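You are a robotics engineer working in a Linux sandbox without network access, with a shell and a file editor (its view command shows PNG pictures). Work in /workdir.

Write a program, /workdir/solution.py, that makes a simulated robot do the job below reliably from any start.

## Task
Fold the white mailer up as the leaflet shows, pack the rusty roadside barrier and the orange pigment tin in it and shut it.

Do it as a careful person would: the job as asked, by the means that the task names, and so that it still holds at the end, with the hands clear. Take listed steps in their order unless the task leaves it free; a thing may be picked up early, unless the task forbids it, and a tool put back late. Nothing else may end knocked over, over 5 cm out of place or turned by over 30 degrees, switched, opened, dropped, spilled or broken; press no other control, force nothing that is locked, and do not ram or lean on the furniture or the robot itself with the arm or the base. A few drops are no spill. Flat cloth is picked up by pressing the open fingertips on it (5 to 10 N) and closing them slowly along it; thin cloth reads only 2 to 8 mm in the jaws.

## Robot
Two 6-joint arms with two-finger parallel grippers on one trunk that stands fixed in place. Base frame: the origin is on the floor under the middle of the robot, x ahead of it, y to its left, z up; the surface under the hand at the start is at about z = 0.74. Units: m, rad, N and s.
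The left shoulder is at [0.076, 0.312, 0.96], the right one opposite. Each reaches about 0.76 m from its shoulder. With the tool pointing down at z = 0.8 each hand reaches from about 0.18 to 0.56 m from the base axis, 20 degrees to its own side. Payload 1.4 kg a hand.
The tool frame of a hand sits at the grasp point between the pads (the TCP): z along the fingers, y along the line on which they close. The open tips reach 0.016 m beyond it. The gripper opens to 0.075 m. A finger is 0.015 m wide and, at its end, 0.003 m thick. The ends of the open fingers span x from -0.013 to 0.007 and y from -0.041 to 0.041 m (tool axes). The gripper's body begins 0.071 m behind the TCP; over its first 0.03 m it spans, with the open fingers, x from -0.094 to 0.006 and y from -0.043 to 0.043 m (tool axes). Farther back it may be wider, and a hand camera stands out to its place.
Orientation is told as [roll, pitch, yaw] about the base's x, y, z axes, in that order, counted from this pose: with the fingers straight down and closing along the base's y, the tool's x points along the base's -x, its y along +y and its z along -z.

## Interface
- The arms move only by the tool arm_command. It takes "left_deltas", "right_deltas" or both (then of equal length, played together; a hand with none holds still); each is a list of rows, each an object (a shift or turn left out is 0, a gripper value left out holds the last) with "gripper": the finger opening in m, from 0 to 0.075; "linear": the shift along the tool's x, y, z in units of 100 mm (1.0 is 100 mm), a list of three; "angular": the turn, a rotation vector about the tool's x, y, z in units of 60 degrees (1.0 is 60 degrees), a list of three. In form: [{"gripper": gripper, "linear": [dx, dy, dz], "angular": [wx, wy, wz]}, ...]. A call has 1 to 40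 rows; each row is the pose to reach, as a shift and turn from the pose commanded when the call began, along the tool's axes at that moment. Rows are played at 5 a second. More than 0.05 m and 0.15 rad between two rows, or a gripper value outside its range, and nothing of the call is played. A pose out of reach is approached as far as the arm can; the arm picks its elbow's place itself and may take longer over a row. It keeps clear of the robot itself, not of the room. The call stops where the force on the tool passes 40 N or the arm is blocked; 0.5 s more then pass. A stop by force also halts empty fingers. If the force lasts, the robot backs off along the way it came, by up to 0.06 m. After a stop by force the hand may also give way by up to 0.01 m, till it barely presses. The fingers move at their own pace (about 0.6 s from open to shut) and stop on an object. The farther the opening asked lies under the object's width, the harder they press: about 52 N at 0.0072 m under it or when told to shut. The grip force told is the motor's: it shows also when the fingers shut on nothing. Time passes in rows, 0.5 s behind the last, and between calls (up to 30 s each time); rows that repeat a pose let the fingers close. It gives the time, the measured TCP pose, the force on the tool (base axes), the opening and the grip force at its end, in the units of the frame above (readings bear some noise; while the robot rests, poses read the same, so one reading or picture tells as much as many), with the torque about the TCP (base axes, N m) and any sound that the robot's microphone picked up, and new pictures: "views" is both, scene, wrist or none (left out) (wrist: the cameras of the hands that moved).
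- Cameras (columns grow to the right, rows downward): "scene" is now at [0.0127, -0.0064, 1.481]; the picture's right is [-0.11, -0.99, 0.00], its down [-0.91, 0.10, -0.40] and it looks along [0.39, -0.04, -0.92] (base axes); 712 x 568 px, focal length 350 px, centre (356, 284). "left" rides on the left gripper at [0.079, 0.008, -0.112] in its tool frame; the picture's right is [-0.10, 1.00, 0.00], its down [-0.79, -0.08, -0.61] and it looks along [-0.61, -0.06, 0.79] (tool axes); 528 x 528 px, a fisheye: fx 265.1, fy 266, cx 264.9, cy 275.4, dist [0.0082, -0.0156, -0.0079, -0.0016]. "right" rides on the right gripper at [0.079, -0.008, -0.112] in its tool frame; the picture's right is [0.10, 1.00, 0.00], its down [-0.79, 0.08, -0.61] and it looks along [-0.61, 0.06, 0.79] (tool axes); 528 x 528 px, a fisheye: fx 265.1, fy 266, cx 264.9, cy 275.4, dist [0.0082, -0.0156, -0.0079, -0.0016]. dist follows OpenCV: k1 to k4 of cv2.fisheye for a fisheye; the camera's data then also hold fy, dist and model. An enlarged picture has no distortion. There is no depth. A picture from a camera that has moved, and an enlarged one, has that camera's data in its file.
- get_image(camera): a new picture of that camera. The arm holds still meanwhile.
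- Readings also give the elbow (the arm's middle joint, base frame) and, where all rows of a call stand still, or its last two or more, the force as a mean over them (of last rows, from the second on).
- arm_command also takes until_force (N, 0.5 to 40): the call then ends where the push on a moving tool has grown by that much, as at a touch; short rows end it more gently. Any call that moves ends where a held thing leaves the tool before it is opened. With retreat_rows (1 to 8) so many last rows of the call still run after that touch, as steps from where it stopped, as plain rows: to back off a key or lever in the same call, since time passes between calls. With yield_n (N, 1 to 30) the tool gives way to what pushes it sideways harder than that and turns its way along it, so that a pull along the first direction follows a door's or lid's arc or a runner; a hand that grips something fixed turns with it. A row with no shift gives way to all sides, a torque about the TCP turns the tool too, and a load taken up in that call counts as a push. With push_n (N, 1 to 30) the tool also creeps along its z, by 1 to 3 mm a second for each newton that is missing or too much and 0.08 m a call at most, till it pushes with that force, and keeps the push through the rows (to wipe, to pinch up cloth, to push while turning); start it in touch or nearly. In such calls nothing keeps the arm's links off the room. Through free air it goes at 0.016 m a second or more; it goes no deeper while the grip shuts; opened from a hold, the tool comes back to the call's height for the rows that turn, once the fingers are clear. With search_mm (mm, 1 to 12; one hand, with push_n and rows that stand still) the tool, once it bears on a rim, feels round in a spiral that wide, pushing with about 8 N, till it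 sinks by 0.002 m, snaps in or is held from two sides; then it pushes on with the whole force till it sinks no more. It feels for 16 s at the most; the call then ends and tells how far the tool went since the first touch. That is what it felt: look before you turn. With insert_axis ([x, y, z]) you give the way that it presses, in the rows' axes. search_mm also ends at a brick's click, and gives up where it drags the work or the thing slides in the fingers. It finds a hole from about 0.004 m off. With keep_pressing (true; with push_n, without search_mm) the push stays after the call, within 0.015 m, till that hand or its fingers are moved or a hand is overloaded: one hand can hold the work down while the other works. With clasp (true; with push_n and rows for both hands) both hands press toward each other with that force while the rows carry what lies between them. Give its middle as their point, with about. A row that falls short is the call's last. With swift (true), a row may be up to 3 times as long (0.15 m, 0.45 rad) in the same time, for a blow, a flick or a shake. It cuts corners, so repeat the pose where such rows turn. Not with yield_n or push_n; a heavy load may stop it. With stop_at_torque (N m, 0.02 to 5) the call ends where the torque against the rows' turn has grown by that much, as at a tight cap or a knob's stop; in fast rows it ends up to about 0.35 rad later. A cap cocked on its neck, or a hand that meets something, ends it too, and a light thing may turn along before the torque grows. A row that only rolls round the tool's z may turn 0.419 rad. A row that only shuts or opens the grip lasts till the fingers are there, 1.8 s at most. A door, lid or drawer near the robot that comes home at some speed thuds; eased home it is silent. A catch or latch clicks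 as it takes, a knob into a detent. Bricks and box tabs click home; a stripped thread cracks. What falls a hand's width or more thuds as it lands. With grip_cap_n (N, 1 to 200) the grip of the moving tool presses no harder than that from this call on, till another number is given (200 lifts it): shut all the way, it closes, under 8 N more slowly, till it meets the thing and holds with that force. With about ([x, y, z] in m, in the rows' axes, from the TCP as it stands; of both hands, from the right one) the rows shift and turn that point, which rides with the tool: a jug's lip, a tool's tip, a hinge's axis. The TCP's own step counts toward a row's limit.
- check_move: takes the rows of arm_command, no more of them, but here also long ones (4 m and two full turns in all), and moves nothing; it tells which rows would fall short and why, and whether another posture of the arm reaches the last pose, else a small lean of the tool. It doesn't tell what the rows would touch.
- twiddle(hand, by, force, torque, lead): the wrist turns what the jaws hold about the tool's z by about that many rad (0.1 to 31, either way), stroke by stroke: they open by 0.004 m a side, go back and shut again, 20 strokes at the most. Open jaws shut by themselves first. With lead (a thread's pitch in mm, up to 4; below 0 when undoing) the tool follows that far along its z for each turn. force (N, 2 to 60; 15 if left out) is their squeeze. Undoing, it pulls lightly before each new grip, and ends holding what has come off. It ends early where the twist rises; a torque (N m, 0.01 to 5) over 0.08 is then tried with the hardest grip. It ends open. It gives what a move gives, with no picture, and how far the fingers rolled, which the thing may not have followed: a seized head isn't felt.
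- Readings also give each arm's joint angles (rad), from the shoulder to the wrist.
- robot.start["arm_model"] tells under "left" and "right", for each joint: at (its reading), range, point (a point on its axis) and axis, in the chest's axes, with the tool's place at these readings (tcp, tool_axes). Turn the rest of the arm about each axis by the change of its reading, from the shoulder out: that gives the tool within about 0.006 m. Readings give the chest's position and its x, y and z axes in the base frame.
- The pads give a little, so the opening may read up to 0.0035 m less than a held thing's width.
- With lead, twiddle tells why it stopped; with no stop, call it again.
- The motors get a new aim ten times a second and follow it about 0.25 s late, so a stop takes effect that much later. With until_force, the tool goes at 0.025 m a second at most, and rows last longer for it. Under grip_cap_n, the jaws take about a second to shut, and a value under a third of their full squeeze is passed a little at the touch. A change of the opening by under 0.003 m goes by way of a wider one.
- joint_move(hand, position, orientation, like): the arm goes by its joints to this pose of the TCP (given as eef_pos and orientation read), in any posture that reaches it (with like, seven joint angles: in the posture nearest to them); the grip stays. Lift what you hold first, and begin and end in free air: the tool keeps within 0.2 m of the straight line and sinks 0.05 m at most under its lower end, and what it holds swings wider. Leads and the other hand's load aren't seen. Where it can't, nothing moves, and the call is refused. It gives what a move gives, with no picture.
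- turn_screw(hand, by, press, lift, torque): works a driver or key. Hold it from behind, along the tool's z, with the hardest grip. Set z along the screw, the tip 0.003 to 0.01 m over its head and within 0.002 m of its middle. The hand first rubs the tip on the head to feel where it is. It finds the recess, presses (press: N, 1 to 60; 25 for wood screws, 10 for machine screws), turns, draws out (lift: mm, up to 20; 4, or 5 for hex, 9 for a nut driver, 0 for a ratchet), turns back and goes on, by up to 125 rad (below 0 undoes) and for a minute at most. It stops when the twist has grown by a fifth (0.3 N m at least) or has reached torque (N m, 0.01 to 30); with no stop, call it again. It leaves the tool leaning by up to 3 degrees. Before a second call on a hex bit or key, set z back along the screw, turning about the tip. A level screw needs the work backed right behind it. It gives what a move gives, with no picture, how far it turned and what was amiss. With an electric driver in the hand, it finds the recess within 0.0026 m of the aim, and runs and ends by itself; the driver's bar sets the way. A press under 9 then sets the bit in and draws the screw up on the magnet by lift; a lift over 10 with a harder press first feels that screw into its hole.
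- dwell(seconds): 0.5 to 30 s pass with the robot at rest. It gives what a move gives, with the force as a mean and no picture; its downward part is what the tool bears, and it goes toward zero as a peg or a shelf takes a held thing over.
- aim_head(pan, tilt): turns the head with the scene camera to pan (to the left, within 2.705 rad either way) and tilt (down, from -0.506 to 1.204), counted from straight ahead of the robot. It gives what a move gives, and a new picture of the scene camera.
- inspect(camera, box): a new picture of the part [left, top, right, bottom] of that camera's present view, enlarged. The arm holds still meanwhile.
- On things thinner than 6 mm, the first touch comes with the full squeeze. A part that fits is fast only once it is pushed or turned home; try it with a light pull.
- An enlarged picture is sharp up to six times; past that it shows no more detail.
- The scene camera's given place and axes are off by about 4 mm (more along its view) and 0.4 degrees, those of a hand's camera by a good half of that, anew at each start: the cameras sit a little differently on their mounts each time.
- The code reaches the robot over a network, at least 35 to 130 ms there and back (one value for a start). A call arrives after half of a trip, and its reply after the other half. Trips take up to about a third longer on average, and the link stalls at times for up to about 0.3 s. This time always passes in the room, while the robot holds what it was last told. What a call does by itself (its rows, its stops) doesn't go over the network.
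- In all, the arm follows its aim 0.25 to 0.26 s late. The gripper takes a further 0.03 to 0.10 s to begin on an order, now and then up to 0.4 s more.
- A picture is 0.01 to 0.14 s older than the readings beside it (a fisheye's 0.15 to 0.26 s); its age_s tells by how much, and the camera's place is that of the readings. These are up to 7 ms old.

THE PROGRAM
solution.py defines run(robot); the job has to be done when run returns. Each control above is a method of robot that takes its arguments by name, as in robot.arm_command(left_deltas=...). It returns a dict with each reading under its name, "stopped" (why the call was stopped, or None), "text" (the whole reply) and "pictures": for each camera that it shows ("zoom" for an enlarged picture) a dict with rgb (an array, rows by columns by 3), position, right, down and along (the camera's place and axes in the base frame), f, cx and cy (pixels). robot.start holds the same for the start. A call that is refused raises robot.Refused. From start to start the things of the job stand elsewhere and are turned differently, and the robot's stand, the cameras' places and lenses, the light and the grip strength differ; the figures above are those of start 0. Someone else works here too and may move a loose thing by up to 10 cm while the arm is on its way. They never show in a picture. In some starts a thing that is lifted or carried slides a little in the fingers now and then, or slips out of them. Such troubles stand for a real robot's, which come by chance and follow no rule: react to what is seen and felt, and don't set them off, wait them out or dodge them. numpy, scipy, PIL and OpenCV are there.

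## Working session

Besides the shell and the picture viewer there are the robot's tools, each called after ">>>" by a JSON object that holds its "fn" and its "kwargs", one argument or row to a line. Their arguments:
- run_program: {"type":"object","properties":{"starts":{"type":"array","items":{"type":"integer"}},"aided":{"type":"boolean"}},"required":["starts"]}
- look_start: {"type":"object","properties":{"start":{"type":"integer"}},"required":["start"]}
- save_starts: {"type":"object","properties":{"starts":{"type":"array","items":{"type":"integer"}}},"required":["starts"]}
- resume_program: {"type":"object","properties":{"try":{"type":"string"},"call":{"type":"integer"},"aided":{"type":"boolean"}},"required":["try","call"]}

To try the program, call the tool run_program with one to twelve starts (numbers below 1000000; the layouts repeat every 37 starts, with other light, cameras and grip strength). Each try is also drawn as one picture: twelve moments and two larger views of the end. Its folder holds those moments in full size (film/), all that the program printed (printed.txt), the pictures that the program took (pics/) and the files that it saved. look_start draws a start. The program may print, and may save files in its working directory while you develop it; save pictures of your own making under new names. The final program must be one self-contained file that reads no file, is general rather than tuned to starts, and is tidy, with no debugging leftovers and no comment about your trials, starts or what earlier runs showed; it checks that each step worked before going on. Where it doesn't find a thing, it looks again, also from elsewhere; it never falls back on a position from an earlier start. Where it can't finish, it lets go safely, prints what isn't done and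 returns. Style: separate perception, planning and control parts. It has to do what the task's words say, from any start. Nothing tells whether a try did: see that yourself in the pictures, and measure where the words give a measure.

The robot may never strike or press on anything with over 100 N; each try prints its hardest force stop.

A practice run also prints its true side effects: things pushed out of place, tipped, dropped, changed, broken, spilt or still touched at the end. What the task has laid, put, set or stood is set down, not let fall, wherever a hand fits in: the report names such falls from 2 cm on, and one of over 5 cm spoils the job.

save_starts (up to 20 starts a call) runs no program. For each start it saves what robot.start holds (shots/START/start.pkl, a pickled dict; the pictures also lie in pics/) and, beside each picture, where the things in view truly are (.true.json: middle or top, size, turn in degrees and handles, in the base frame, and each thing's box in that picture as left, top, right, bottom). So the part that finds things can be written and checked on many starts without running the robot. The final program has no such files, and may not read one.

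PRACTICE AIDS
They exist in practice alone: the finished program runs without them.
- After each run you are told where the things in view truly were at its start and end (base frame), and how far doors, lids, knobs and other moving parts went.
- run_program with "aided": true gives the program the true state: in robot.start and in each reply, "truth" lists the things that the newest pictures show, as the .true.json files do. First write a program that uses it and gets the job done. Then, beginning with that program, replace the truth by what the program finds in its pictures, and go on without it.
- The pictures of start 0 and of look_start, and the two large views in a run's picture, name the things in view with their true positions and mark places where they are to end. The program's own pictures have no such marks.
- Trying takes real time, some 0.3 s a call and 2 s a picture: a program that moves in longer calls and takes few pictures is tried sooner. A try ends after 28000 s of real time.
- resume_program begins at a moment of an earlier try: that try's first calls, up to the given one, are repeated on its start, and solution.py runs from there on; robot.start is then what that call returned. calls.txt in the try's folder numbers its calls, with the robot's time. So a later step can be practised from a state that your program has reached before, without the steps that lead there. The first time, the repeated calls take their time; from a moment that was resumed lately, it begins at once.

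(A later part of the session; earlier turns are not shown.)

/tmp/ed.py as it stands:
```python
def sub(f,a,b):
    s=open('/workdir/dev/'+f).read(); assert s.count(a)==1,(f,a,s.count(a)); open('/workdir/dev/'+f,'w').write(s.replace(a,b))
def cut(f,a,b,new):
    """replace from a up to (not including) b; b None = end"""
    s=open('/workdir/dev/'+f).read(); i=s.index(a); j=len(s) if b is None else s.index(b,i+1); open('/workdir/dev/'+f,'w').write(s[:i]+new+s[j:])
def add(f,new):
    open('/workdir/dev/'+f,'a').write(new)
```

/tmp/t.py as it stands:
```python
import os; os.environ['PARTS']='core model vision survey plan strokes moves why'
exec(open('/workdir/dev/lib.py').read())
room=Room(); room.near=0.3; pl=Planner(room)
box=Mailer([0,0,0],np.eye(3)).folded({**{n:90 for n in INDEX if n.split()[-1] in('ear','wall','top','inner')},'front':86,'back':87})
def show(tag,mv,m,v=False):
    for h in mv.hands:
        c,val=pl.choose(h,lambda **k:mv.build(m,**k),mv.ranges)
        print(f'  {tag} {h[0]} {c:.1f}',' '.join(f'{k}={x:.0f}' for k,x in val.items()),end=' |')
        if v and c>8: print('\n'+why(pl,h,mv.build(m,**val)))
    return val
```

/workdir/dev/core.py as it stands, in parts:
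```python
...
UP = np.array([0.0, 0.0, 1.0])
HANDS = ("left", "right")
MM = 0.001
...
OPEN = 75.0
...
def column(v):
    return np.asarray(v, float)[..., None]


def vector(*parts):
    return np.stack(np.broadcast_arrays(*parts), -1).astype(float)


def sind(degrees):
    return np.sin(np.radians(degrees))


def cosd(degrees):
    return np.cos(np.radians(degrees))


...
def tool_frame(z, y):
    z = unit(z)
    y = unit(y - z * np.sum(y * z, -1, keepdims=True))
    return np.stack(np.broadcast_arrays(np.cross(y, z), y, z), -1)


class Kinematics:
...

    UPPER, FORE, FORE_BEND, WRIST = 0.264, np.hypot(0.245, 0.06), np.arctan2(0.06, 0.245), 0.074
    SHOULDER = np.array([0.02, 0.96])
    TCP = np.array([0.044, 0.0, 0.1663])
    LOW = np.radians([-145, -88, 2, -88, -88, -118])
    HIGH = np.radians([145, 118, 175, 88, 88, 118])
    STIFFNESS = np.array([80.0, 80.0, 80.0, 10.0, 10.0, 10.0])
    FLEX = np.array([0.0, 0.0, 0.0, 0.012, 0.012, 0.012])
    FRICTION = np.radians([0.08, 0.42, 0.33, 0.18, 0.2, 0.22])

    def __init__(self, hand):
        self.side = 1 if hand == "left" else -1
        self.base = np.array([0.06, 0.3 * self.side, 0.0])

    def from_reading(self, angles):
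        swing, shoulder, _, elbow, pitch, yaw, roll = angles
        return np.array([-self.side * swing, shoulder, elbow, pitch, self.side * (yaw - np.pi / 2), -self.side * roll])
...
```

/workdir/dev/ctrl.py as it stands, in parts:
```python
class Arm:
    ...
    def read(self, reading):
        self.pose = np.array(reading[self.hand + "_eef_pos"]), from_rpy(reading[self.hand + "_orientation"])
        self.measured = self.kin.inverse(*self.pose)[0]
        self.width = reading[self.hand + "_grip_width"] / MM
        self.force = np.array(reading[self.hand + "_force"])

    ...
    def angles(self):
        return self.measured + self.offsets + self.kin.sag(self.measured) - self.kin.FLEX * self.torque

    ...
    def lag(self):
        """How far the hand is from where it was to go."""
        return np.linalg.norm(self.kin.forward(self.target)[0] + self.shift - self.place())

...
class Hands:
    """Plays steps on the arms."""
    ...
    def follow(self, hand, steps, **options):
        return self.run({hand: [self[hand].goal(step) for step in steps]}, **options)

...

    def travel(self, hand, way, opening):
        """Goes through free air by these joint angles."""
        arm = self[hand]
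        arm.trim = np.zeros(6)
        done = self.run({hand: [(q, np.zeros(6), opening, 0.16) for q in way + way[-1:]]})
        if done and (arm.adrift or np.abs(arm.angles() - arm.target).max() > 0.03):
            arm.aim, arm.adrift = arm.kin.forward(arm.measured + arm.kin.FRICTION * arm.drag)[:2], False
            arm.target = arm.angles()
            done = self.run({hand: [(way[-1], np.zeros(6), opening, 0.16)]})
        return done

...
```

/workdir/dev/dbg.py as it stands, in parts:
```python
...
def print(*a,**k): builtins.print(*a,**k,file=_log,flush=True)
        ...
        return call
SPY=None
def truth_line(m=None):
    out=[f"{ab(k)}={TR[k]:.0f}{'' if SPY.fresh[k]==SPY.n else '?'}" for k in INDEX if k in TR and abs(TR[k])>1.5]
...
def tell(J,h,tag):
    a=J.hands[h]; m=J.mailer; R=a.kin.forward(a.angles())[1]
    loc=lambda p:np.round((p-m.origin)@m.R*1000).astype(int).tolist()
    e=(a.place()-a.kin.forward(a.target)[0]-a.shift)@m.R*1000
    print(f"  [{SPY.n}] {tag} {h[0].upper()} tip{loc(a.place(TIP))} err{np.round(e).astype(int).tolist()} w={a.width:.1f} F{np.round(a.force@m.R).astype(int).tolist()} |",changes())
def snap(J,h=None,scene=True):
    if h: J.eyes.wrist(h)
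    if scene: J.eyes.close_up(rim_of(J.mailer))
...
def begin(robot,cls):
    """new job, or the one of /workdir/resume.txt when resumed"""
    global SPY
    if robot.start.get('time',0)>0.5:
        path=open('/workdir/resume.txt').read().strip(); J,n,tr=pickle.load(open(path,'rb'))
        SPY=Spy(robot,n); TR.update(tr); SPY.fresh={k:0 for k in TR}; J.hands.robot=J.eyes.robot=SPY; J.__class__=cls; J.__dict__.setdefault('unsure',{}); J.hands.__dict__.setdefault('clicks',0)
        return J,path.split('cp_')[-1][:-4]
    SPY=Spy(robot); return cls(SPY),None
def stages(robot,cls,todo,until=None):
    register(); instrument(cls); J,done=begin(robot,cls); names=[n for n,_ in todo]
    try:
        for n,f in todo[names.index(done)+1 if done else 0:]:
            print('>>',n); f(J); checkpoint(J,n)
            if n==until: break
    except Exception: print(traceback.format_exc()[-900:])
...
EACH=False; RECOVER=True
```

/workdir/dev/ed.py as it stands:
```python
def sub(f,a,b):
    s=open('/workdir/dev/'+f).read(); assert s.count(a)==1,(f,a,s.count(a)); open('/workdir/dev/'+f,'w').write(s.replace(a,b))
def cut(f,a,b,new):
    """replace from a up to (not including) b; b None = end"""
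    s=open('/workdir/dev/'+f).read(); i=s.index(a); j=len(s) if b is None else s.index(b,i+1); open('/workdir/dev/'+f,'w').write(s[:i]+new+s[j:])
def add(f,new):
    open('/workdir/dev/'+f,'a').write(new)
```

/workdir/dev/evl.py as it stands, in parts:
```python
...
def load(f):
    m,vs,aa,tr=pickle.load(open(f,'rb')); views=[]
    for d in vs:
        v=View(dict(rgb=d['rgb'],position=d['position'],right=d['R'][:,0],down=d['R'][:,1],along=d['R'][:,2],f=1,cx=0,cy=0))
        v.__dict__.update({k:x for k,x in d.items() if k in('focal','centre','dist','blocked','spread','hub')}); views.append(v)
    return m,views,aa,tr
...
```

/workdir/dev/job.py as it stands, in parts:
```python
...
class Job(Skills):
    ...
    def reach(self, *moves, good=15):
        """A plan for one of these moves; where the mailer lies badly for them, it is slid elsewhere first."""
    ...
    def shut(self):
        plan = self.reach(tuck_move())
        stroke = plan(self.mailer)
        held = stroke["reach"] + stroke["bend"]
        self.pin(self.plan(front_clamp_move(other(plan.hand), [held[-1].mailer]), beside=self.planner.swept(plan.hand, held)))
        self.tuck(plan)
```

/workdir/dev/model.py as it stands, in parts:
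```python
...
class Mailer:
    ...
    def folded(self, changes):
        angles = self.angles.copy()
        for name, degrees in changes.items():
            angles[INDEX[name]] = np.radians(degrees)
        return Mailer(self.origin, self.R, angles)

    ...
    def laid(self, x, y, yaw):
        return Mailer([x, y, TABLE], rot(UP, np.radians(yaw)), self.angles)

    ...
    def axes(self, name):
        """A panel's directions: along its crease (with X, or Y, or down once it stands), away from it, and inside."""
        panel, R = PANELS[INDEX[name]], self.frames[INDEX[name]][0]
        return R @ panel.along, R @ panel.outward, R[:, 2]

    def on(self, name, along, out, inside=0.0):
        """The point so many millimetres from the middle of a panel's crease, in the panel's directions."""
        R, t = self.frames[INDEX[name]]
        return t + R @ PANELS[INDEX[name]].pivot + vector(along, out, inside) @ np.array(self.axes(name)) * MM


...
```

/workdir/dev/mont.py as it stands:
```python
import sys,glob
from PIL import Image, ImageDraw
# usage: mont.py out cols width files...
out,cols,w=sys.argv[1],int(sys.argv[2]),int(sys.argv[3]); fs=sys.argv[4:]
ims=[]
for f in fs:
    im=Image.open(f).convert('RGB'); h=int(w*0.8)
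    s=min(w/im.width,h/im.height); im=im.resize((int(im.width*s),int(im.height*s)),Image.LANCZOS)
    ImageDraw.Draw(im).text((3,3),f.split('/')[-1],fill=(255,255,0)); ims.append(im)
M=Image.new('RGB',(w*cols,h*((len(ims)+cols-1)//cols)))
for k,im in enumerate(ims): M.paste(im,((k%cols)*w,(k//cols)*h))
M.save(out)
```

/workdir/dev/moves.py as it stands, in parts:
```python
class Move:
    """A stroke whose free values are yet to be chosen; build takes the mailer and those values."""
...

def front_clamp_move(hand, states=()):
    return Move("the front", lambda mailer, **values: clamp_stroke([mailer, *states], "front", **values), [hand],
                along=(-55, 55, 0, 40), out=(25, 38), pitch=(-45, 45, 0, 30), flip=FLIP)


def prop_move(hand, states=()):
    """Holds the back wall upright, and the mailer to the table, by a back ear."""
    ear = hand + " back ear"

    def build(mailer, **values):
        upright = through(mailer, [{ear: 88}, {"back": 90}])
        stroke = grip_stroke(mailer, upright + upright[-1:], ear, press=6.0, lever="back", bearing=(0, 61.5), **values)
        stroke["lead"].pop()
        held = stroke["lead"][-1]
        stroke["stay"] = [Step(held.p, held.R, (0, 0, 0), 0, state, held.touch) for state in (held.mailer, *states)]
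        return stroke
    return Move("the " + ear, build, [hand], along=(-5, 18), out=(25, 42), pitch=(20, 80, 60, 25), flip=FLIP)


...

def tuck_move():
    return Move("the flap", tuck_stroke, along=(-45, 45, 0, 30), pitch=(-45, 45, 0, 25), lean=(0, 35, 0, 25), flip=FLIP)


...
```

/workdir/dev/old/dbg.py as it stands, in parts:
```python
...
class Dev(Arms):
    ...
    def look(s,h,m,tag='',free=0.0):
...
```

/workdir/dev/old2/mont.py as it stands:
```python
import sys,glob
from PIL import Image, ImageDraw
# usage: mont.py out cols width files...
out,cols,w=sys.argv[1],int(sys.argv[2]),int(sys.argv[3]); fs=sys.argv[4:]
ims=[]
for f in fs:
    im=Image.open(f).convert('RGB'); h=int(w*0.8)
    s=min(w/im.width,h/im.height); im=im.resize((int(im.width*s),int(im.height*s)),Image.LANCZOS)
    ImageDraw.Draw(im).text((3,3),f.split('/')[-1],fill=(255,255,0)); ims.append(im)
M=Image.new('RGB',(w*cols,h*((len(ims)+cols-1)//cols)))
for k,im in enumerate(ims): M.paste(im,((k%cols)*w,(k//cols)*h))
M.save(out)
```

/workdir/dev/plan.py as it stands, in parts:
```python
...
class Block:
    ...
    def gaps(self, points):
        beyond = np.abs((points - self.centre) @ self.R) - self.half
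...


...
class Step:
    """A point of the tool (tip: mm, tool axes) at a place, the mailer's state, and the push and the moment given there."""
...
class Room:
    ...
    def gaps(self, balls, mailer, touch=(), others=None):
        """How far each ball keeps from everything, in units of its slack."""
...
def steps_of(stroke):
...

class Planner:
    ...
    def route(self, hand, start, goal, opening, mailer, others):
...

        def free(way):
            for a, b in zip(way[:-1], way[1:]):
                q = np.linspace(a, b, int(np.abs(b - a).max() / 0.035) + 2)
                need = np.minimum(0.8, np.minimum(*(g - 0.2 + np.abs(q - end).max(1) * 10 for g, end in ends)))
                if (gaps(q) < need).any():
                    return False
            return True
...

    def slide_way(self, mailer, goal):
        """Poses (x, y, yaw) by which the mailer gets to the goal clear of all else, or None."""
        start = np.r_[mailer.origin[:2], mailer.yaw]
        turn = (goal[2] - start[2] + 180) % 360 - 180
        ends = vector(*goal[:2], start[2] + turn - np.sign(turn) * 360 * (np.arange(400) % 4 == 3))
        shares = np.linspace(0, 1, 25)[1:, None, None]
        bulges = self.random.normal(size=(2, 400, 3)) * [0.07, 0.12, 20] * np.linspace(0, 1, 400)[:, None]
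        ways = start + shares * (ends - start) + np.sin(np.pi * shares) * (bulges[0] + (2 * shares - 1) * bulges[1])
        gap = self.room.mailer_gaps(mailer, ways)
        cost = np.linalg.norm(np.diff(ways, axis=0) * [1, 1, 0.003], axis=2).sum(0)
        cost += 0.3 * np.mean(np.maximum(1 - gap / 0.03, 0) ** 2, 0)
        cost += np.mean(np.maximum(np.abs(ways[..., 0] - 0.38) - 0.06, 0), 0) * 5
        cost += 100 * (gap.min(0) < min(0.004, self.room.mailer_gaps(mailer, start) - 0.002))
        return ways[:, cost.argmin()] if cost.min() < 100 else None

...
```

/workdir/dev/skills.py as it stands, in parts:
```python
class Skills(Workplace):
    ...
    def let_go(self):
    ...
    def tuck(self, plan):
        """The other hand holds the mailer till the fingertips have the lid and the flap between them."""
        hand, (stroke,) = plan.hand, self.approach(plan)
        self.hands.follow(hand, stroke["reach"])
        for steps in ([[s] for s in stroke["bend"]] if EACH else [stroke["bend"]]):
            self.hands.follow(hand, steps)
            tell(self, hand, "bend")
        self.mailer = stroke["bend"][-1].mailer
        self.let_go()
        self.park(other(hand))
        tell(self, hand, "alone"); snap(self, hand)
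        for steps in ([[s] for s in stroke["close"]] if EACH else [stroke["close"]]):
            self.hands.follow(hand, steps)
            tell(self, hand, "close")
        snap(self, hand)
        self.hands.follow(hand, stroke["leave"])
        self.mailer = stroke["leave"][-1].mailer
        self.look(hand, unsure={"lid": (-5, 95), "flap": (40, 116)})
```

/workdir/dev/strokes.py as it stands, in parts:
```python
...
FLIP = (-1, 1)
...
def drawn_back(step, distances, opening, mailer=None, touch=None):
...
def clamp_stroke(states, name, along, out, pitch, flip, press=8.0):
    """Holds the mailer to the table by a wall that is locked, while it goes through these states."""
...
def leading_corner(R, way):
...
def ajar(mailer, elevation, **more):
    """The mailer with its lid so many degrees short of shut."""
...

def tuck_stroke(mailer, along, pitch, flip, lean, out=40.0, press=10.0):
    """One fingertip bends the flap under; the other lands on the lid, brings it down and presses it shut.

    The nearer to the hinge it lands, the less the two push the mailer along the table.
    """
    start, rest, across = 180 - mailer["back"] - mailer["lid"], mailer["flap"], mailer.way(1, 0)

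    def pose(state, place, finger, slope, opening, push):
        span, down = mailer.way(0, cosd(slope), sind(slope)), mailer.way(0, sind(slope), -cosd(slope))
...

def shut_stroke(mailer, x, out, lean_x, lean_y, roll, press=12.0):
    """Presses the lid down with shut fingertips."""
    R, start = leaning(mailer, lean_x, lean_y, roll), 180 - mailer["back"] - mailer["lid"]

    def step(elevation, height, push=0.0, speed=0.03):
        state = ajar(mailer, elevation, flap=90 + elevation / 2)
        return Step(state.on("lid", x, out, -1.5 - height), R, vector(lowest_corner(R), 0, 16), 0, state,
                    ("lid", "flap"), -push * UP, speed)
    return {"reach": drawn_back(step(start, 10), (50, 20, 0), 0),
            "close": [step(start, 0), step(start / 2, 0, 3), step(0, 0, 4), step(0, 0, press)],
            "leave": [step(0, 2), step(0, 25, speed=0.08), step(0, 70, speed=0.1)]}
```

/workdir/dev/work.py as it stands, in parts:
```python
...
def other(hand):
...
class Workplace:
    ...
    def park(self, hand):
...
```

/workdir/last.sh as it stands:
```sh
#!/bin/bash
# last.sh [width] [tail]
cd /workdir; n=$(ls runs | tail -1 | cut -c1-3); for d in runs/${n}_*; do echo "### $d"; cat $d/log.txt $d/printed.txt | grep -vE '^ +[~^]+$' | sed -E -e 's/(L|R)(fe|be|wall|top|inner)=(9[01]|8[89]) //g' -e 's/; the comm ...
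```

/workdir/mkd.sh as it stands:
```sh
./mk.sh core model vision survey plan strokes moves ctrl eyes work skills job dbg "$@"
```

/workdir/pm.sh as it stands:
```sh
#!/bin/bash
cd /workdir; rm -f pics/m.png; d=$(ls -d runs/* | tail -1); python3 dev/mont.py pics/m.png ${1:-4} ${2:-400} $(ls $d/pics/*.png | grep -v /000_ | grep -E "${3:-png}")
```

```bash
cd /workdir; cat > /tmp/p.py <<'E'
from ed import *
cut('moves.py','def front_clamp_move','def prop_move','''def front_clamp_move(hand, states=()):
    way = 1 if hand == "right" else -1

    def build(mailer, along, lean, **values):
        return clamp_stroke([mailer, *states], "front", way * along, pitch=-way * lean, **values)
    return Move("the front", build, [hand], along=(-20, 45, 15, 40), out=(28, 40), lean=(10, 52, 35, 25), flip=FLIP)


''')
sub('moves.py','def tuck_move():\n    return Move("the flap", tuck_stroke, along=(-45, 45, 0, 30), pitch=(-45, 45, 0, 25), lean=(0, 35, 0, 25), flip=FLIP)',
'''def tuck_move(hand):
    way = 1 if hand == "right" else -1

    def build(mailer, tilt, **values):
        return tuck_stroke(mailer, pitch=-way * tilt, **values)
    return Move("the flap", build, [hand], along=(-20, 20, 0, 10), tilt=(5, 40, 22, 12), lean=(0, 35, 0, 25), flip=FLIP)''')
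sub('job.py','self.reach(tuck_move())','self.reach(*map(tuck_move, HANDS))')
cut('plan.py','        def free(way):','    def slide_way','''        def free(way, wary):
            for a, b in zip(way[:-1], way[1:]):
                q = np.linspace(a, b, int(np.abs(b - a).max() / 0.035) + 2)
                need = np.minimum(*(g - 0.2 + np.abs(q - end).max(1) * 10 * wary ** 2 for g, end in ends))
                if (gaps(q) < np.minimum(need, 0.8 * wary)).any():
                    return False
            return True
        ends = [(gaps(q), q) for q in (start, goal)]
        for wary in (1.0, 0.4):
            if free([start, goal], wary):
                return [goal]
            for count, scatter in ((1, 0.2), (2, 0.2), (1, 0.5), (2, 0.4), (2, 0.7)):
                share = self.random.uniform(0, 1, (300, 1, 1)) if count == 1 else np.array([[[0.05], [0.95]]])
                vias = start + share * (goal - start) + self.random.normal(size=(300, count, 6)) * scatter
                vias = np.clip(vias, kin.LOW + 0.1, kin.HIGH - 0.1)
                vias = vias[(gaps(vias) > 1.5).all(1) & (vias[..., 2] > 0.6).all(1)]
                ways = [np.vstack([start, via, goal]) for via in vias]
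                ways.sort(key=lambda way: np.linalg.norm(np.diff(way, axis=0) * [2, 2, 2, 1, 1, 0.5], axis=1).sum())
                for way in ways[:50]:
                    if free(way, wary):
                        return list(way[1:])
        return None

''')
E
PYTHONPATH=dev python3 /tmp/p.py; ./mkd.sh e24;  WHY=3 python3 dev/fake.py $(cat resume.txt) | grep -v ^front
```

```text
>> tuck
  plan L 0.4 along=-0 tilt=24 lean=14 flip=1 1.2s
  plan R 1.4 along=27 out=33 lean=52 flip=-1 0.9s
== tuck call 573 t=57 real=2
>> end2
== end2 call 574 t=63 real=2
```

>>> {"fn": "resume_program", "kwargs": {
  "try": "052_start2",
  "call": 552,
  "aided": true
}}

```text
start 2: the program ran to its end; ended at 1268 s after 31 calls; force stops 0; side effects: none; picture: runs/055_start2/film.png
truly, at the start (base frame, m): white mailer middle [0.426, 0.18, 0.741], turned -42.0 degrees; rusty roadside barrier middle [0.4, -0.359, 0.752], turned 166.0 degrees; white mailer inside top [0.429, 0.183, 0.743], turned -42.0 degrees; orange pigment tin middle [0.401, -0.219, 0.749], turned 87.0 degrees; white mailer right front ear middle [0.454, 0.03, 0.741], turned to -0.0 degrees (shut 90.0, open 0.0); white mailer left inner wall middle [0.277, 0.317, 0.741], turned to 0.0 degrees (shut 90.0, open 0.0); white mailer left wall top middle [0.303, 0.293, 0.741], turned to 0.0 degrees (shut 90.0, open 0.0); white mailer left back ear middle [0.398, 0.331, 0.741], turned to 0.0 degrees (shut 90.0, open 0.0); white mailer left outer wall middle [0.329, 0.269, 0.741], turned to 0.0 degrees (shut 90.0, open 0.0); mailer leaflet middle [0.687, -0.216, 0.873], turned -95.0 degrees; white mailer front wall middle [0.363, 0.111, 0.741], turned to 0.0 degrees (shut 90.0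, open 0.0); white mailer left lid wing middle [0.47, 0.394, 0.741], turned to 0.0 degrees (shut 90.0, open 0.0); white mailer right inner wall middle [0.576, 0.044, 0.741], turned to 0.0 degrees (shut 90.0, open 0.0); white mailer right wall top middle [0.549, 0.068, 0.741], turned to 0.0 degrees (shut 90.0, open 0.0); white mailer right outer wall middle [0.523, 0.092, 0.741], turned to 0.0 degrees (shut 90.0, open 0.0); white mailer left front ear middle [0.273, 0.194, 0.741], turned to -0.0 degrees (shut 90.0, open 0.0)
truly, at the end (base frame, m): white mailer middle [0.329, 0.006, 0.741], turned -85.0 degrees; rusty roadside barrier middle [0.4, -0.359, 0.752], turned 166.0 degrees; white mailer inside top [0.333, 0.006, 0.743], turned -85.0 degrees; orange pigment tin middle [0.401, -0.219, 0.749], turned 87.0 degrees; white mailer tuck flap middle [0.34, 0.007, 0.928], turned to 65.5 degrees (shut 90.0, open 0.0); white mailer lid middle [0.383, 0.01, 0.864], turned to 19.5 degrees (shut 90.0, open 0.0); white mailer left lid wing middle [0.352, 0.094, 0.859], turned to 91.8 degrees (shut 90.0, open 0.0); white mailer right lid wing middle [0.367, -0.078, 0.859], turned to 91.6 degrees (shut 90.0, open 0.0); white mailer back wall middle [0.394, 0.011, 0.774], turned to 84.3 degrees (shut 90.0, open 0.0); white mailer left wall top middle [0.321, 0.101, 0.807], turned to 87.0 degrees (shut 90.0, open 0.0); white mailer right wall top middle [0.338, -0.089, 0.807], turned to 77.5 degrees (shut 90.0, open 0.0); white mailer front wall middle [0.267, 0.0, 0.774], turned to 87.6 degrees (shut 90.0, open 0.0); white mailer right inner wall middle [0.337, -0.085, 0.776], turned to 101.7 degrees (shut 90.0, open 0.0); white mailer left inner wall middle [0.321, 0.097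, 0.775], turned to 92.3 degrees (shut 90.0, open 0.0); white mailer left back ear middle [0.358, 0.104, 0.775], turned to 89.5 degrees (shut 90.0, open 0.0); white mailer left outer wall middle [0.321, 0.104, 0.774], turned to 89.5 degrees (shut 90.0, open 0.0)
truly, parts that move: white mailer right front ear turns from 90 (shut) to 0 (open) degrees: -0 at the start, -0 to 89.5 on the way, 89.5 at the end; white mailer left inner wall turns from 90 (shut) to 0 (open) degrees: 0 at the start, 0 to 92.3 on the way, 92.3 at the end; white mailer left wall top turns from 90 (shut) to 0 (open) degrees: 0 at the start, 0 to 87.1 on the way, 87 at the end; white mailer left back ear turns from 90 (shut) to 0 (open) degrees: 0 at the start, 0 to 89.5 on the way, 89.5 at the end; white mailer left outer wall turns from 90 (shut) to 0 (open) degrees: 0 at the start, 0 to 89.5 on the way, 89.5 at the end; white mailer front wall turns from 90 (shut) to 0 (open) degrees: 0 at the start, 0 to 87.7 on the way, 87.6 at the end; white mailer left lid wing turns from 90 (shut) to 0 (open) degrees: 0 at the start, 0 to 92 on the way, 91.8 at the end; white mailer right inner wall turns from 90 (shut) to 0 (open) degrees: 0 at the start, 0 to 101.7 on the way, 101.7 at the end
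```

```bash
cd /workdir; ./last.sh
```

```text
### runs/055_start2
>> tuck
  plan(2) the front R 1.4 along=27 out=33 lean=52 flip=-1
  [556] look 240/345 front=86 back=87 lid=-4 flap=45 Lwing=91 Rwing=91 @383,3,-89 | true: lid=1 Rtop=78 Rinner=102 383,5,-88
  [557] pinned R tip[24, -65, 36] err[-3, -2, 1] w=2.4 F[-1, 2, 8] | front=88 back=84 flap=42 Ltop=87 Linner=92 Lwing=92 Rtop=78 Rinner=102 Rwing=92 @380,5,-89
  plan(0) the flap L 0.4 along=-0 tilt=24 lean=14 flip=1
  [560] look 265/374 front=86 back=87 flap=42 Lwing=91 Rwing=91 @382,1,-90 | true: Rtop=78 Rinner=102 380,4,-89
  [562] bend L tip[4, 72, 223] err[-1, 4, -1] w=35.4 F[4, 6, 3] | lid=3 @380,4,-89
  [563] bend L tip[5, 48, 211] err[-1, 7, 2] w=39.4 F[2, 4, 4] | lid=13 flap=53 @380,4,-89
  [564] bend L tip[4, 40, 191] err[-2, 7, 4] w=46.4 F[-1, 0, 5] | lid=16 flap=83 @380,4,-89
  [565] bend L tip[3, 27, 171] err[-2, 4, 6] w=41.3 F[-1, -2, 6] | lid=24 flap=105 @380,4,-89
  [567] alone L tip[3, 24, 168] err[-2, 1, 2] w=41.3 F[-1, -1, 5] | lid=26 flap=107 @380,4,-89
  [570] close L tip[5, 18, 144] err[0, 12, 7] w=50.5 F[-1, -1, 5] | flap=120 @380,4,-89
  [571] close L tip[8, 24, 119] err[2, 23, 12] w=70.2 F[4, 5, 11] | lid=16 flap=104 @376,3,-88 z3 tilt2
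  [572] close L tip[8, 18, 115] err[2, 20, 18] w=74.5 F[4, 5, 10] | lid=22 flap=91 @376,3,-88 z3 tilt3
  [573] close L tip[9, 14, 110] err[3, 19, 20] w=74.5 F[1, 1, 9] | lid=28 @376,3,-88 z3 tilt3
  [574] close L tip[9, 12, 102] err[4, 22, 20] w=74.5 F[1, 2, 7] | lid=40 @377,3,-88 z7 tilt6
  [575] close L tip[11, 3, 104] err[5, 31, 21] w=75.1 F[0, 3, 6] | lid=32 flap=90 @376,3,-88
  [576] close L tip[12, 1, 102] err[6, 39, 26] w=75.1 F[0, 3, 11] | lid=34 @376,2,-88
  [577] close L tip[12, 2, 100] err[6, 42, 32] w=75.1 F[-2, 2, 15] | lid=36 @376,2,-88 z2 tilt1
  [578] close L tip[11, 3, 97] err[5, 43, 32] w=75.1 F[-2, 1, 19] | lid=40 @376,2,-87 z4 tilt3
  [583] look 14/205 front=86 back=87 lid=92 flap=90 Lwing=91 Rwing=91 @394,3,-91 | true: lid=20 flap=66 Rtop=78 Rinner=102 329,6,-85
Traceback (most recent call last):
  File "solution.py", line 2132, in stages
    print('>>',n); f(J); checkpoint(J,n)
  File "solution.py", line 2150, in <lambda>
    ('tuck',lambda J:J.shut()),
  File "solution.py", line 2036, in shut
    self.tuck(plan)
  File "solution.py", line 1889, in tuck
    self.look(hand, unsure={"lid": (-5, 95), "flap": (40, 116)})
  File "solution.py", line 1677, in look
    raise Astray
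sol.Astray

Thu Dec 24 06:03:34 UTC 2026
```

```bash
cd /workdir
cat > /tmp/p.py <<'E'
from ed import *
cut('strokes.py','def tuck_stroke','def shut_stroke','''def tuck_stroke(mailer, along, pitch, flip, lean, out=38.0, press=10.0):
    """One fingertip bends the flap under; the other lands on the lid, brings it down and presses it shut."""
    start, rest, across = 180 - mailer["back"] - mailer["lid"], mailer["flap"], mailer.way(1, 0)

    def pose(state, place, finger, slope, opening, push):
        span, down = mailer.way(0, cosd(slope), sind(slope)), mailer.way(0, sind(slope), -cosd(slope))
        R = tool_frame(column(cosd(pitch)) * down + column(sind(pitch)) * across, column(np.sign(flip)) * span)
        return Step(place + column(along) * across * MM, R,
                    vector(leading_corner(R, -UP), finger * np.sign(flip) * opening / 2, 16), opening, state,
                    ("flap", "lid"), mailer.way(0, *push), 0.04)

    def on_flap(elevation, flap, slope, opening, push, lift=0.0):
        state = ajar(mailer, elevation, flap=flap)
        return pose(state, state.on("flap", 0, out, -1.5 - lift), -1, slope, opening, push)

    def astride(elevation, flap, slope):
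        state = ajar(mailer, elevation, flap=flap)
        apart = state.on("lid", 0, 0, -1.5) - state.on("flap", 0, out, -1.5)
        opening = apart @ state.axes("lid")[2] / -sind(elevation + slope) / MM
        return on_flap(elevation, flap, slope, 4 * round(opening / 4 - 0.3), (0.3, -3.5))

    def on_lid(elevation, spot, slope, opening, force, lift=0.0):
        state = ajar(mailer, elevation, flap=90 + elevation * 0.7)
        return pose(state, state.on("lid", 0, spot, -1.5 - lift), 1, slope, opening, (0, -force))
    first, high = on_flap(start, rest, lean, 40, (0, 0), 7), max(start - 20, 56)
    return {"reach": drawn_back(first, (45, 20, 0), first.opening),
            "bend": [on_flap(start - 1, rest + 4, lean, 40, (-0.4, -0.5)),
                     on_flap(start - 12, (rest + 80) / 2, lean * 0.7, 40, (-1.2, -2.5)),
                     on_flap((start + 2 * high) / 3, 86, lean * 0.35 + 2, 40, (-0.8, -4)), astride(high, 108, 4)],
            "close": [astride(e, 113, 10) for e in np.linspace(high, 38, 5)[1:]] + [astride(31, 113, 11), astride(24, 110, 16)],
            "shut": [on_lid(16, 68, 14, 68, 3), on_lid(7, 72, 10, OPEN, 4), on_lid(0, 74, 8, OPEN, 5),
                     on_lid(-2, 74, 8, OPEN, press)],
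            "leave": [on_lid(0, 74, 8, OPEN, 0, lift) for lift in (3, 25, 70)]}


''')
sub('ctrl.py','''    def travel(self''','''    def steer(self, hand, steps, within=0.016):
        """Follows steps in contact, and adds what one falls short by to the next; gives how many were reached."""
        arm = self[hand]
        for reached, step in enumerate(steps):
            if not self.follow(hand, [step]) or arm.lag() > within:
                return reached
            tell(JJ, hand, "steer")
            arm.trim = np.clip(arm.trim + 0.7 * (arm.target - arm.angles()), -arm.kin.TRIM, arm.kin.TRIM)
        return len(steps)

    def travel(self''')
sub('core.py','''    FRICTION =''','''    TRIM = np.array([0.015, 0.015, 0.015, 0.07, 0.05, 0.03])
    FRICTION =''')
sub('dbg.py',"J,done=begin(robot,cls);","J,done=begin(robot,cls); globals()['JJ']=J;")
cut('skills.py','        for steps in ([[s] for s in stroke["bend"]]',None,'''        self.hands.steer(hand, stroke["bend"])
        self.mailer = stroke["bend"][-1].mailer
        self.let_go()
        self.park(other(hand))
        tell(self, hand, "alone")
        reached = self.hands.steer(hand, stroke["close"])
        tell(self, hand, "in"); snap(self, hand)
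        if reached < len(stroke["close"]):
            self.hands[hand].trim = np.zeros(6)
            self.hands.follow(hand, stroke["close"][reached::-1] + drawn_back(stroke["close"][0], (10, 40, 70), OPEN))
            self.mailer = ajar(self.mailer, 70, flap=60)
        else:
            self.hands[hand].trim = np.zeros(6)
            for steps in ([[s] for s in stroke["shut"]] if EACH else [stroke["shut"]]):
                self.hands.follow(hand, steps)
                tell(self, hand, "shut")
            self.hands.follow(hand, stroke["leave"])
            self.mailer = stroke["leave"][-1].mailer
        self.look(hand, unsure={"lid": (-5, 95), "flap": (40, 116)})
''')
E
PYTHONPATH=dev python3 /tmp/p.py; ./mkd.sh e24;  WHY=3 python3 dev/fake.py $(cat resume.txt) | grep -v ^front; cat > /tmp/t1.py <<'E'
exec(open('/tmp/t.py').read())
m=box.laid(.384,0.003,-89).folded({'left wing':91,'right wing':91,'flap':43})
for s in steps_of(tuck_stroke(m,0,24,1,14)): print(round(180-s.mailer['back']-s.mailer['lid']),round(s.mailer['flap']),round(float(s.opening)),[((s.p+s.R@[0,f*s.opening*MM/2,.016]-m.origin)@m.R*1000).round()[1:] for f in (-1,1)],end=' | ')
E
python3 /tmp/t1.py
```

```text
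UNDEFINED JJ in steer
>> tuck
  plan L 0.4 along=1 tilt=25 lean=14 flip=0 0.7s
  plan R 1.4 along=27 out=33 lean=52 flip=-1 0.6s
== tuck call 574 t=57 real=1
>> end2
== end2 call 575 t=63 real=1
93 43 40 [array([ 43., 263.]), array([ 81., 273.])] | 93 43 40 [array([ 48., 241.]), array([ 87., 251.])] | 93 43 40 [array([ 53., 224.]), array([ 91., 233.])] | 92 47 40 [array([ 43., 217.]), array([ 81., 227.])] | 81 62 40 [array([ 10., 202.]), array([ 50., 209.])] | 80 86 40 [array([  5., 185.]), array([ 45., 189.])] | 73 108 36 [array([ -2., 163.]), array([ 34., 166.])] | 64 113 36 [array([-14., 150.]), array([ 22., 156.])] | 56 113 40 [array([-25., 137.]), array([ 14., 144.])] | 47 113 44 [array([-34., 122.]), array([  9., 130.])] | 38 113 48 [array([-41., 107.]), array([  6., 115.])] | 31 113 56 [array([-45.,  94.]), array([ 10., 104.])] | 24 110 56 [array([-50.,  80.]), array([ 4., 96.])] | 16 101 68 [array([-67.,  73.]), array([-1., 89.])] | 7 95 75 [array([-81.,  66.]), array([-7., 79.])] | 0 90 75 [array([-84.,  60.]), array([-9., 71.])] | -2 89 75 [array([-84.,  58.]), array([-10.,  68.])] | 0 90 75 [array([-84.,  63.]), array([-9., 74.])] | 0 90 75 [array([-84.,  85.]), array([-9., 96.])] | 0 90 75 [array([-84., 130.]), array([ -9., 141.])] | 
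```

```bash
cd /workdir; cat > /tmp/p.py <<'E'
from ed import *
sub('strokes.py','on_lid(16, 68, 14, 68, 3)','on_lid(17, 68, 11, 68, 3)')
sub('dbg.py',"SPY=None\n","SPY=JJ=None\n")
E
PYTHONPATH=dev python3 /tmp/p.py; ./mkd.sh e24
```

```text
(no output)
```

>>> {"fn": "resume_program", "kwargs": {
  "try": "052_start2",
  "call": 552,
  "aided": true
}}

```text
start 2: the program ran to its end; ended at 1276 s after 32 calls; force stops 0; side effects: none; picture: runs/056_start2/film.png
truly, at the start (base frame, m): white mailer middle [0.426, 0.18, 0.741], turned -42.0 degrees; rusty roadside barrier middle [0.4, -0.359, 0.752], turned 166.0 degrees; white mailer inside top [0.429, 0.183, 0.743], turned -42.0 degrees; orange pigment tin middle [0.401, -0.219, 0.749], turned 87.0 degrees; white mailer right front ear middle [0.454, 0.03, 0.741], turned to -0.0 degrees (shut 90.0, open 0.0); white mailer left inner wall middle [0.277, 0.317, 0.741], turned to 0.0 degrees (shut 90.0, open 0.0); white mailer left wall top middle [0.303, 0.293, 0.741], turned to 0.0 degrees (shut 90.0, open 0.0); white mailer left back ear middle [0.398, 0.331, 0.741], turned to 0.0 degrees (shut 90.0, open 0.0); white mailer left outer wall middle [0.329, 0.269, 0.741], turned to 0.0 degrees (shut 90.0, open 0.0); mailer leaflet middle [0.687, -0.216, 0.873], turned -95.0 degrees; white mailer front wall middle [0.363, 0.111, 0.741], turned to 0.0 degrees (shut 90.0, open 0.0); white mailer left lid wing middle [0.47, 0.394, 0.741], turned to 0.0 degrees (shut 90.0, open 0.0); white mailer right inner wall middle [0.576, 0.044, 0.741], turned to 0.0 degrees (shut 90.0, open 0.0); white mailer right wall top middle [0.549, 0.068, 0.741], turned to 0.0 degrees (shut 90.0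, open 0.0); white mailer right outer wall middle [0.523, 0.092, 0.741], turned to 0.0 degrees (shut 90.0, open 0.0); white mailer left front ear middle [0.273, 0.194, 0.741], turned to -0.0 degrees (shut 90.0, open 0.0)
truly, at the end (base frame, m): white mailer middle [0.379, 0.006, 0.741], turned -89.0 degrees; rusty roadside barrier middle [0.4, -0.359, 0.752], turned 166.0 degrees; orange pigment tin middle [0.401, -0.219, 0.749], turned 87.0 degrees; green rag middle [0.377, -0.574, 0.761], its own corners [[0.382, -0.514, 0.742], [0.295, -0.549, 0.742], [0.452, -0.553, 0.764], [0.479, -0.562, 0.741]], 24% lying open
truly, parts that move: white mailer right front ear turns from 90 (shut) to 0 (open) degrees: -0 at the start, -0 to 89.5 on the way, 89.5 at the end; white mailer left inner wall turns from 90 (shut) to 0 (open) degrees: 0 at the start, 0 to 92.3 on the way, 92.3 at the end; white mailer left wall top turns from 90 (shut) to 0 (open) degrees: 0 at the start, 0 to 87.1 on the way, 87 at the end; white mailer left back ear turns from 90 (shut) to 0 (open) degrees: 0 at the start, 0 to 89.5 on the way, 89.5 at the end; white mailer left outer wall turns from 90 (shut) to 0 (open) degrees: 0 at the start, 0 to 89.5 on the way, 89.5 at the end; white mailer front wall turns from 90 (shut) to 0 (open) degrees: 0 at the start, 0 to 87.7 on the way, 87.2 at the end; white mailer left lid wing turns from 90 (shut) to 0 (open) degrees: 0 at the start, 0 to 92 on the way, 91.9 at the end; white mailer right inner wall turns from 90 (shut) to 0 (open) degrees: 0 at the start, 0 to 101.7 on the way, 101.7 at the end
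```

```bash
cd /workdir; ./last.sh
```

```text
### runs/056_start2
>> tuck
  plan(2) the front R 1.4 along=27 out=33 lean=52 flip=-1
  [556] look 233/347 front=86 back=87 lid=-4 flap=45 Lwing=91 Rwing=91 @384,3,-89 | true: lid=1 Rtop=78 Rinner=102 383,5,-88
  [557] pinned R tip[24, -64, 36] err[-3, -1, 1] w=2.4 F[0, 1, 9] | front=88 back=84 flap=42 Ltop=87 Linner=92 Lwing=92 Rtop=78 Rinner=102 Rwing=92 @381,5,-89
  plan(0) the flap L 0.4 along=1 tilt=25 lean=14 flip=0
  [560] look 267/373 front=86 back=87 flap=42 Lwing=91 Rwing=91 @384,0,-89 | true: lid=1 Rtop=78 Rinner=102 381,5,-89
  [562] steer L tip[5, 74, 221] err[-1, 3, -2] w=39.4 F[1, 2, 1] | lid=3 @381,5,-89
  [563] steer L tip[5, 39, 207] err[-1, 1, -1] w=39.4 F[-4, -3, 0] | lid=15 flap=55 @381,5,-89
  [564] steer L tip[5, 28, 189] err[-1, -4, 0] w=39.4 F[1, 2, 7] | lid=19 flap=78 @381,5,-89
  [565] steer L tip[4, 20, 173] err[-3, -1, 5] w=35.6 F[-2, -1, 7] | lid=24 flap=101 @381,5,-89
  [567] alone L tip[4, 19, 172] err[-2, -2, 4] w=35.6 F[0, -2, 6] |  @381,5,-89
  [568] steer L tip[6, 12, 157] err[0, 4, 1] w=35.9 F[3, 4, 6] | lid=27 flap=119 @381,5,-89
  [569] steer L tip[7, 1, 144] err[1, 4, 1] w=40.2 F[-5, -3, 2] | lid=34 @381,5,-89
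  [570] steer L tip[7, -11, 127] err[1, 0, 0] w=42.4 F[-3, -2, 3] | lid=47 @381,5,-89
  [571] steer L tip[7, -15, 106] err[1, 2, -4] w=38.9 F[-3, -4, 4] | lid=62 flap=133 @379,4,-89
  [572] steer L tip[7, -19, 99] err[1, -1, 0] w=56.2 F[1, 1, 4] | lid=65 flap=112 @382,5,-89
  [573] steer L tip[7, -22, 89] err[1, 0, 1] w=56.2 F[2, 2, 3] | lid=72 @382,5,-89
  [573] in L tip[7, -22, 89] err[1, 0, 1] w=56.2 F[2, 2, 3] |  @382,5,-89
  [576] shut L tip[7, -27, 84] err[1, 6, 0] w=67.8 F[-4, -3, 3] | lid=76 flap=95 @382,5,-89
  [577] shut L tip[8, -32, 76] err[1, 11, 3] w=74.8 F[1, 3, 7] | lid=84 flap=92 @381,5,-89
  [578] shut L tip[8, -32, 75] err[1, 13, 9] w=74.5 F[-3, 0, 10] |  @381,5,-89
  [579] shut L tip[7, -33, 73] err[1, 13, 10] w=74.5 F[-2, 1, 16] | lid=87 flap=90 @381,5,-89
  [582] look 131/253 front=87 back=87 lid=83 flap=80 Lwing=91 Rwing=91 @381,-8,-89 | true: flap=92 Rtop=78 Rinner=102 379,6,-89
== tuck call 582 t=1269 real=119
>> end2
  [584] look 123/131 front=86 back=87 lid=83 flap=80 Lwing=91 Rwing=91 @381,2,-89 | true:  379,6,-89
== end2 call 584 t=1276 real=129
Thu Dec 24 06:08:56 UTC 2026
```

View /workdir/runs/056_start2/film.png

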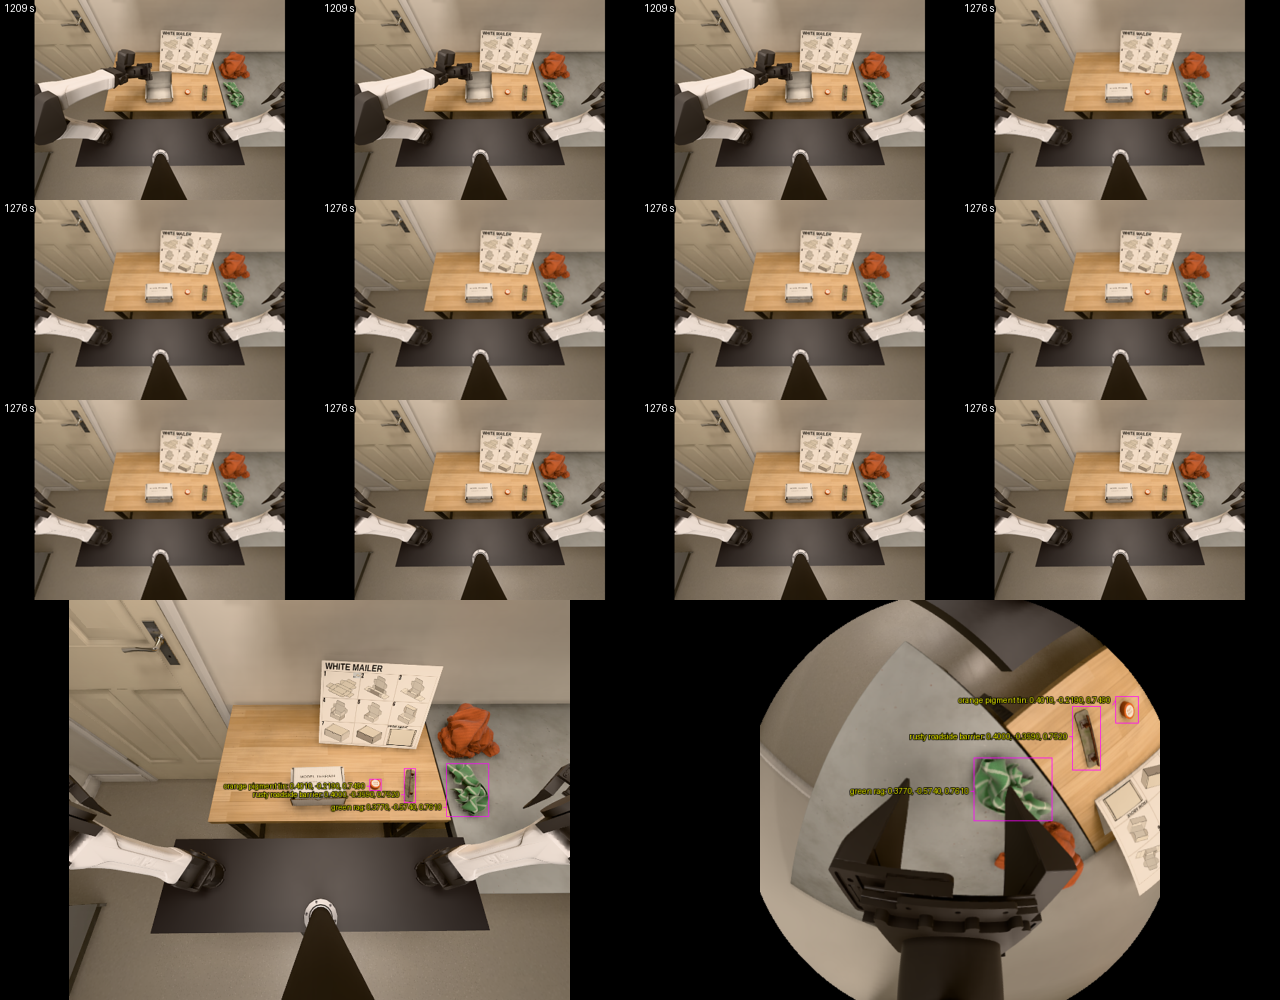

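```bash
cd /workdir; ./pm.sh 2 620 '(65[0-9]|66[0-9])'; ls runs/056_start2/pics | grep png | tr '\n' ' '; python3 - <<'E'
import pickle
m,v,aa,tr=None,None,None,None
import sys,types,os
os.environ['PARTS']='core model vision survey plan strokes moves ctrl eyes work skills job'
exec(open('/workdir/dev/lib.py').read())
mod=types.ModuleType('sol'); mod.__dict__.update(globals()); sys.modules['sol']=mod
for n in (582,584):
    m,v,aa,tr=pickle.load(open(f'/workdir/runs/056_start2/look{n}.pkl','rb')); print({k:(x if not isinstance(x,dict) else '') for k,x in tr.items()})
E
```

```text
623_zoom.png 626_right.png 627_zoom.png 630_left.png 631_zoom.png 645_left.png 646_zoom.png 652_left.png 653_zoom.png 656_zoom.png {'white mailer': '', 'rusty roadside barrier': '', 'white mailer inside': '', 'orange pigment tin': '', 'flap': 92.0, 'left wing': 91.9, 'lid': 83.3, 'right wing': 91.6, 'left top': 87.0, 'left inner': 92.3, 'back': 85.3, 'left front ear': 89.5, 'right top': 77.5, 'front': 87.2, 'right inner': 101.7, 'right front ear': 89.5}
{'white mailer': '', 'rusty roadside barrier': '', 'white mailer inside': '', 'orange pigment tin': '', 'flap': 92.0, 'left wing': 91.9, 'lid': 83.3, 'right wing': 91.6, 'left top': 87.0, 'left inner': 92.3, 'back': 85.3, 'left front ear': 89.5, 'right top': 77.5, 'front': 87.2, 'right inner': 101.7, 'right front ear': 89.5, 'green rag': ''}
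```

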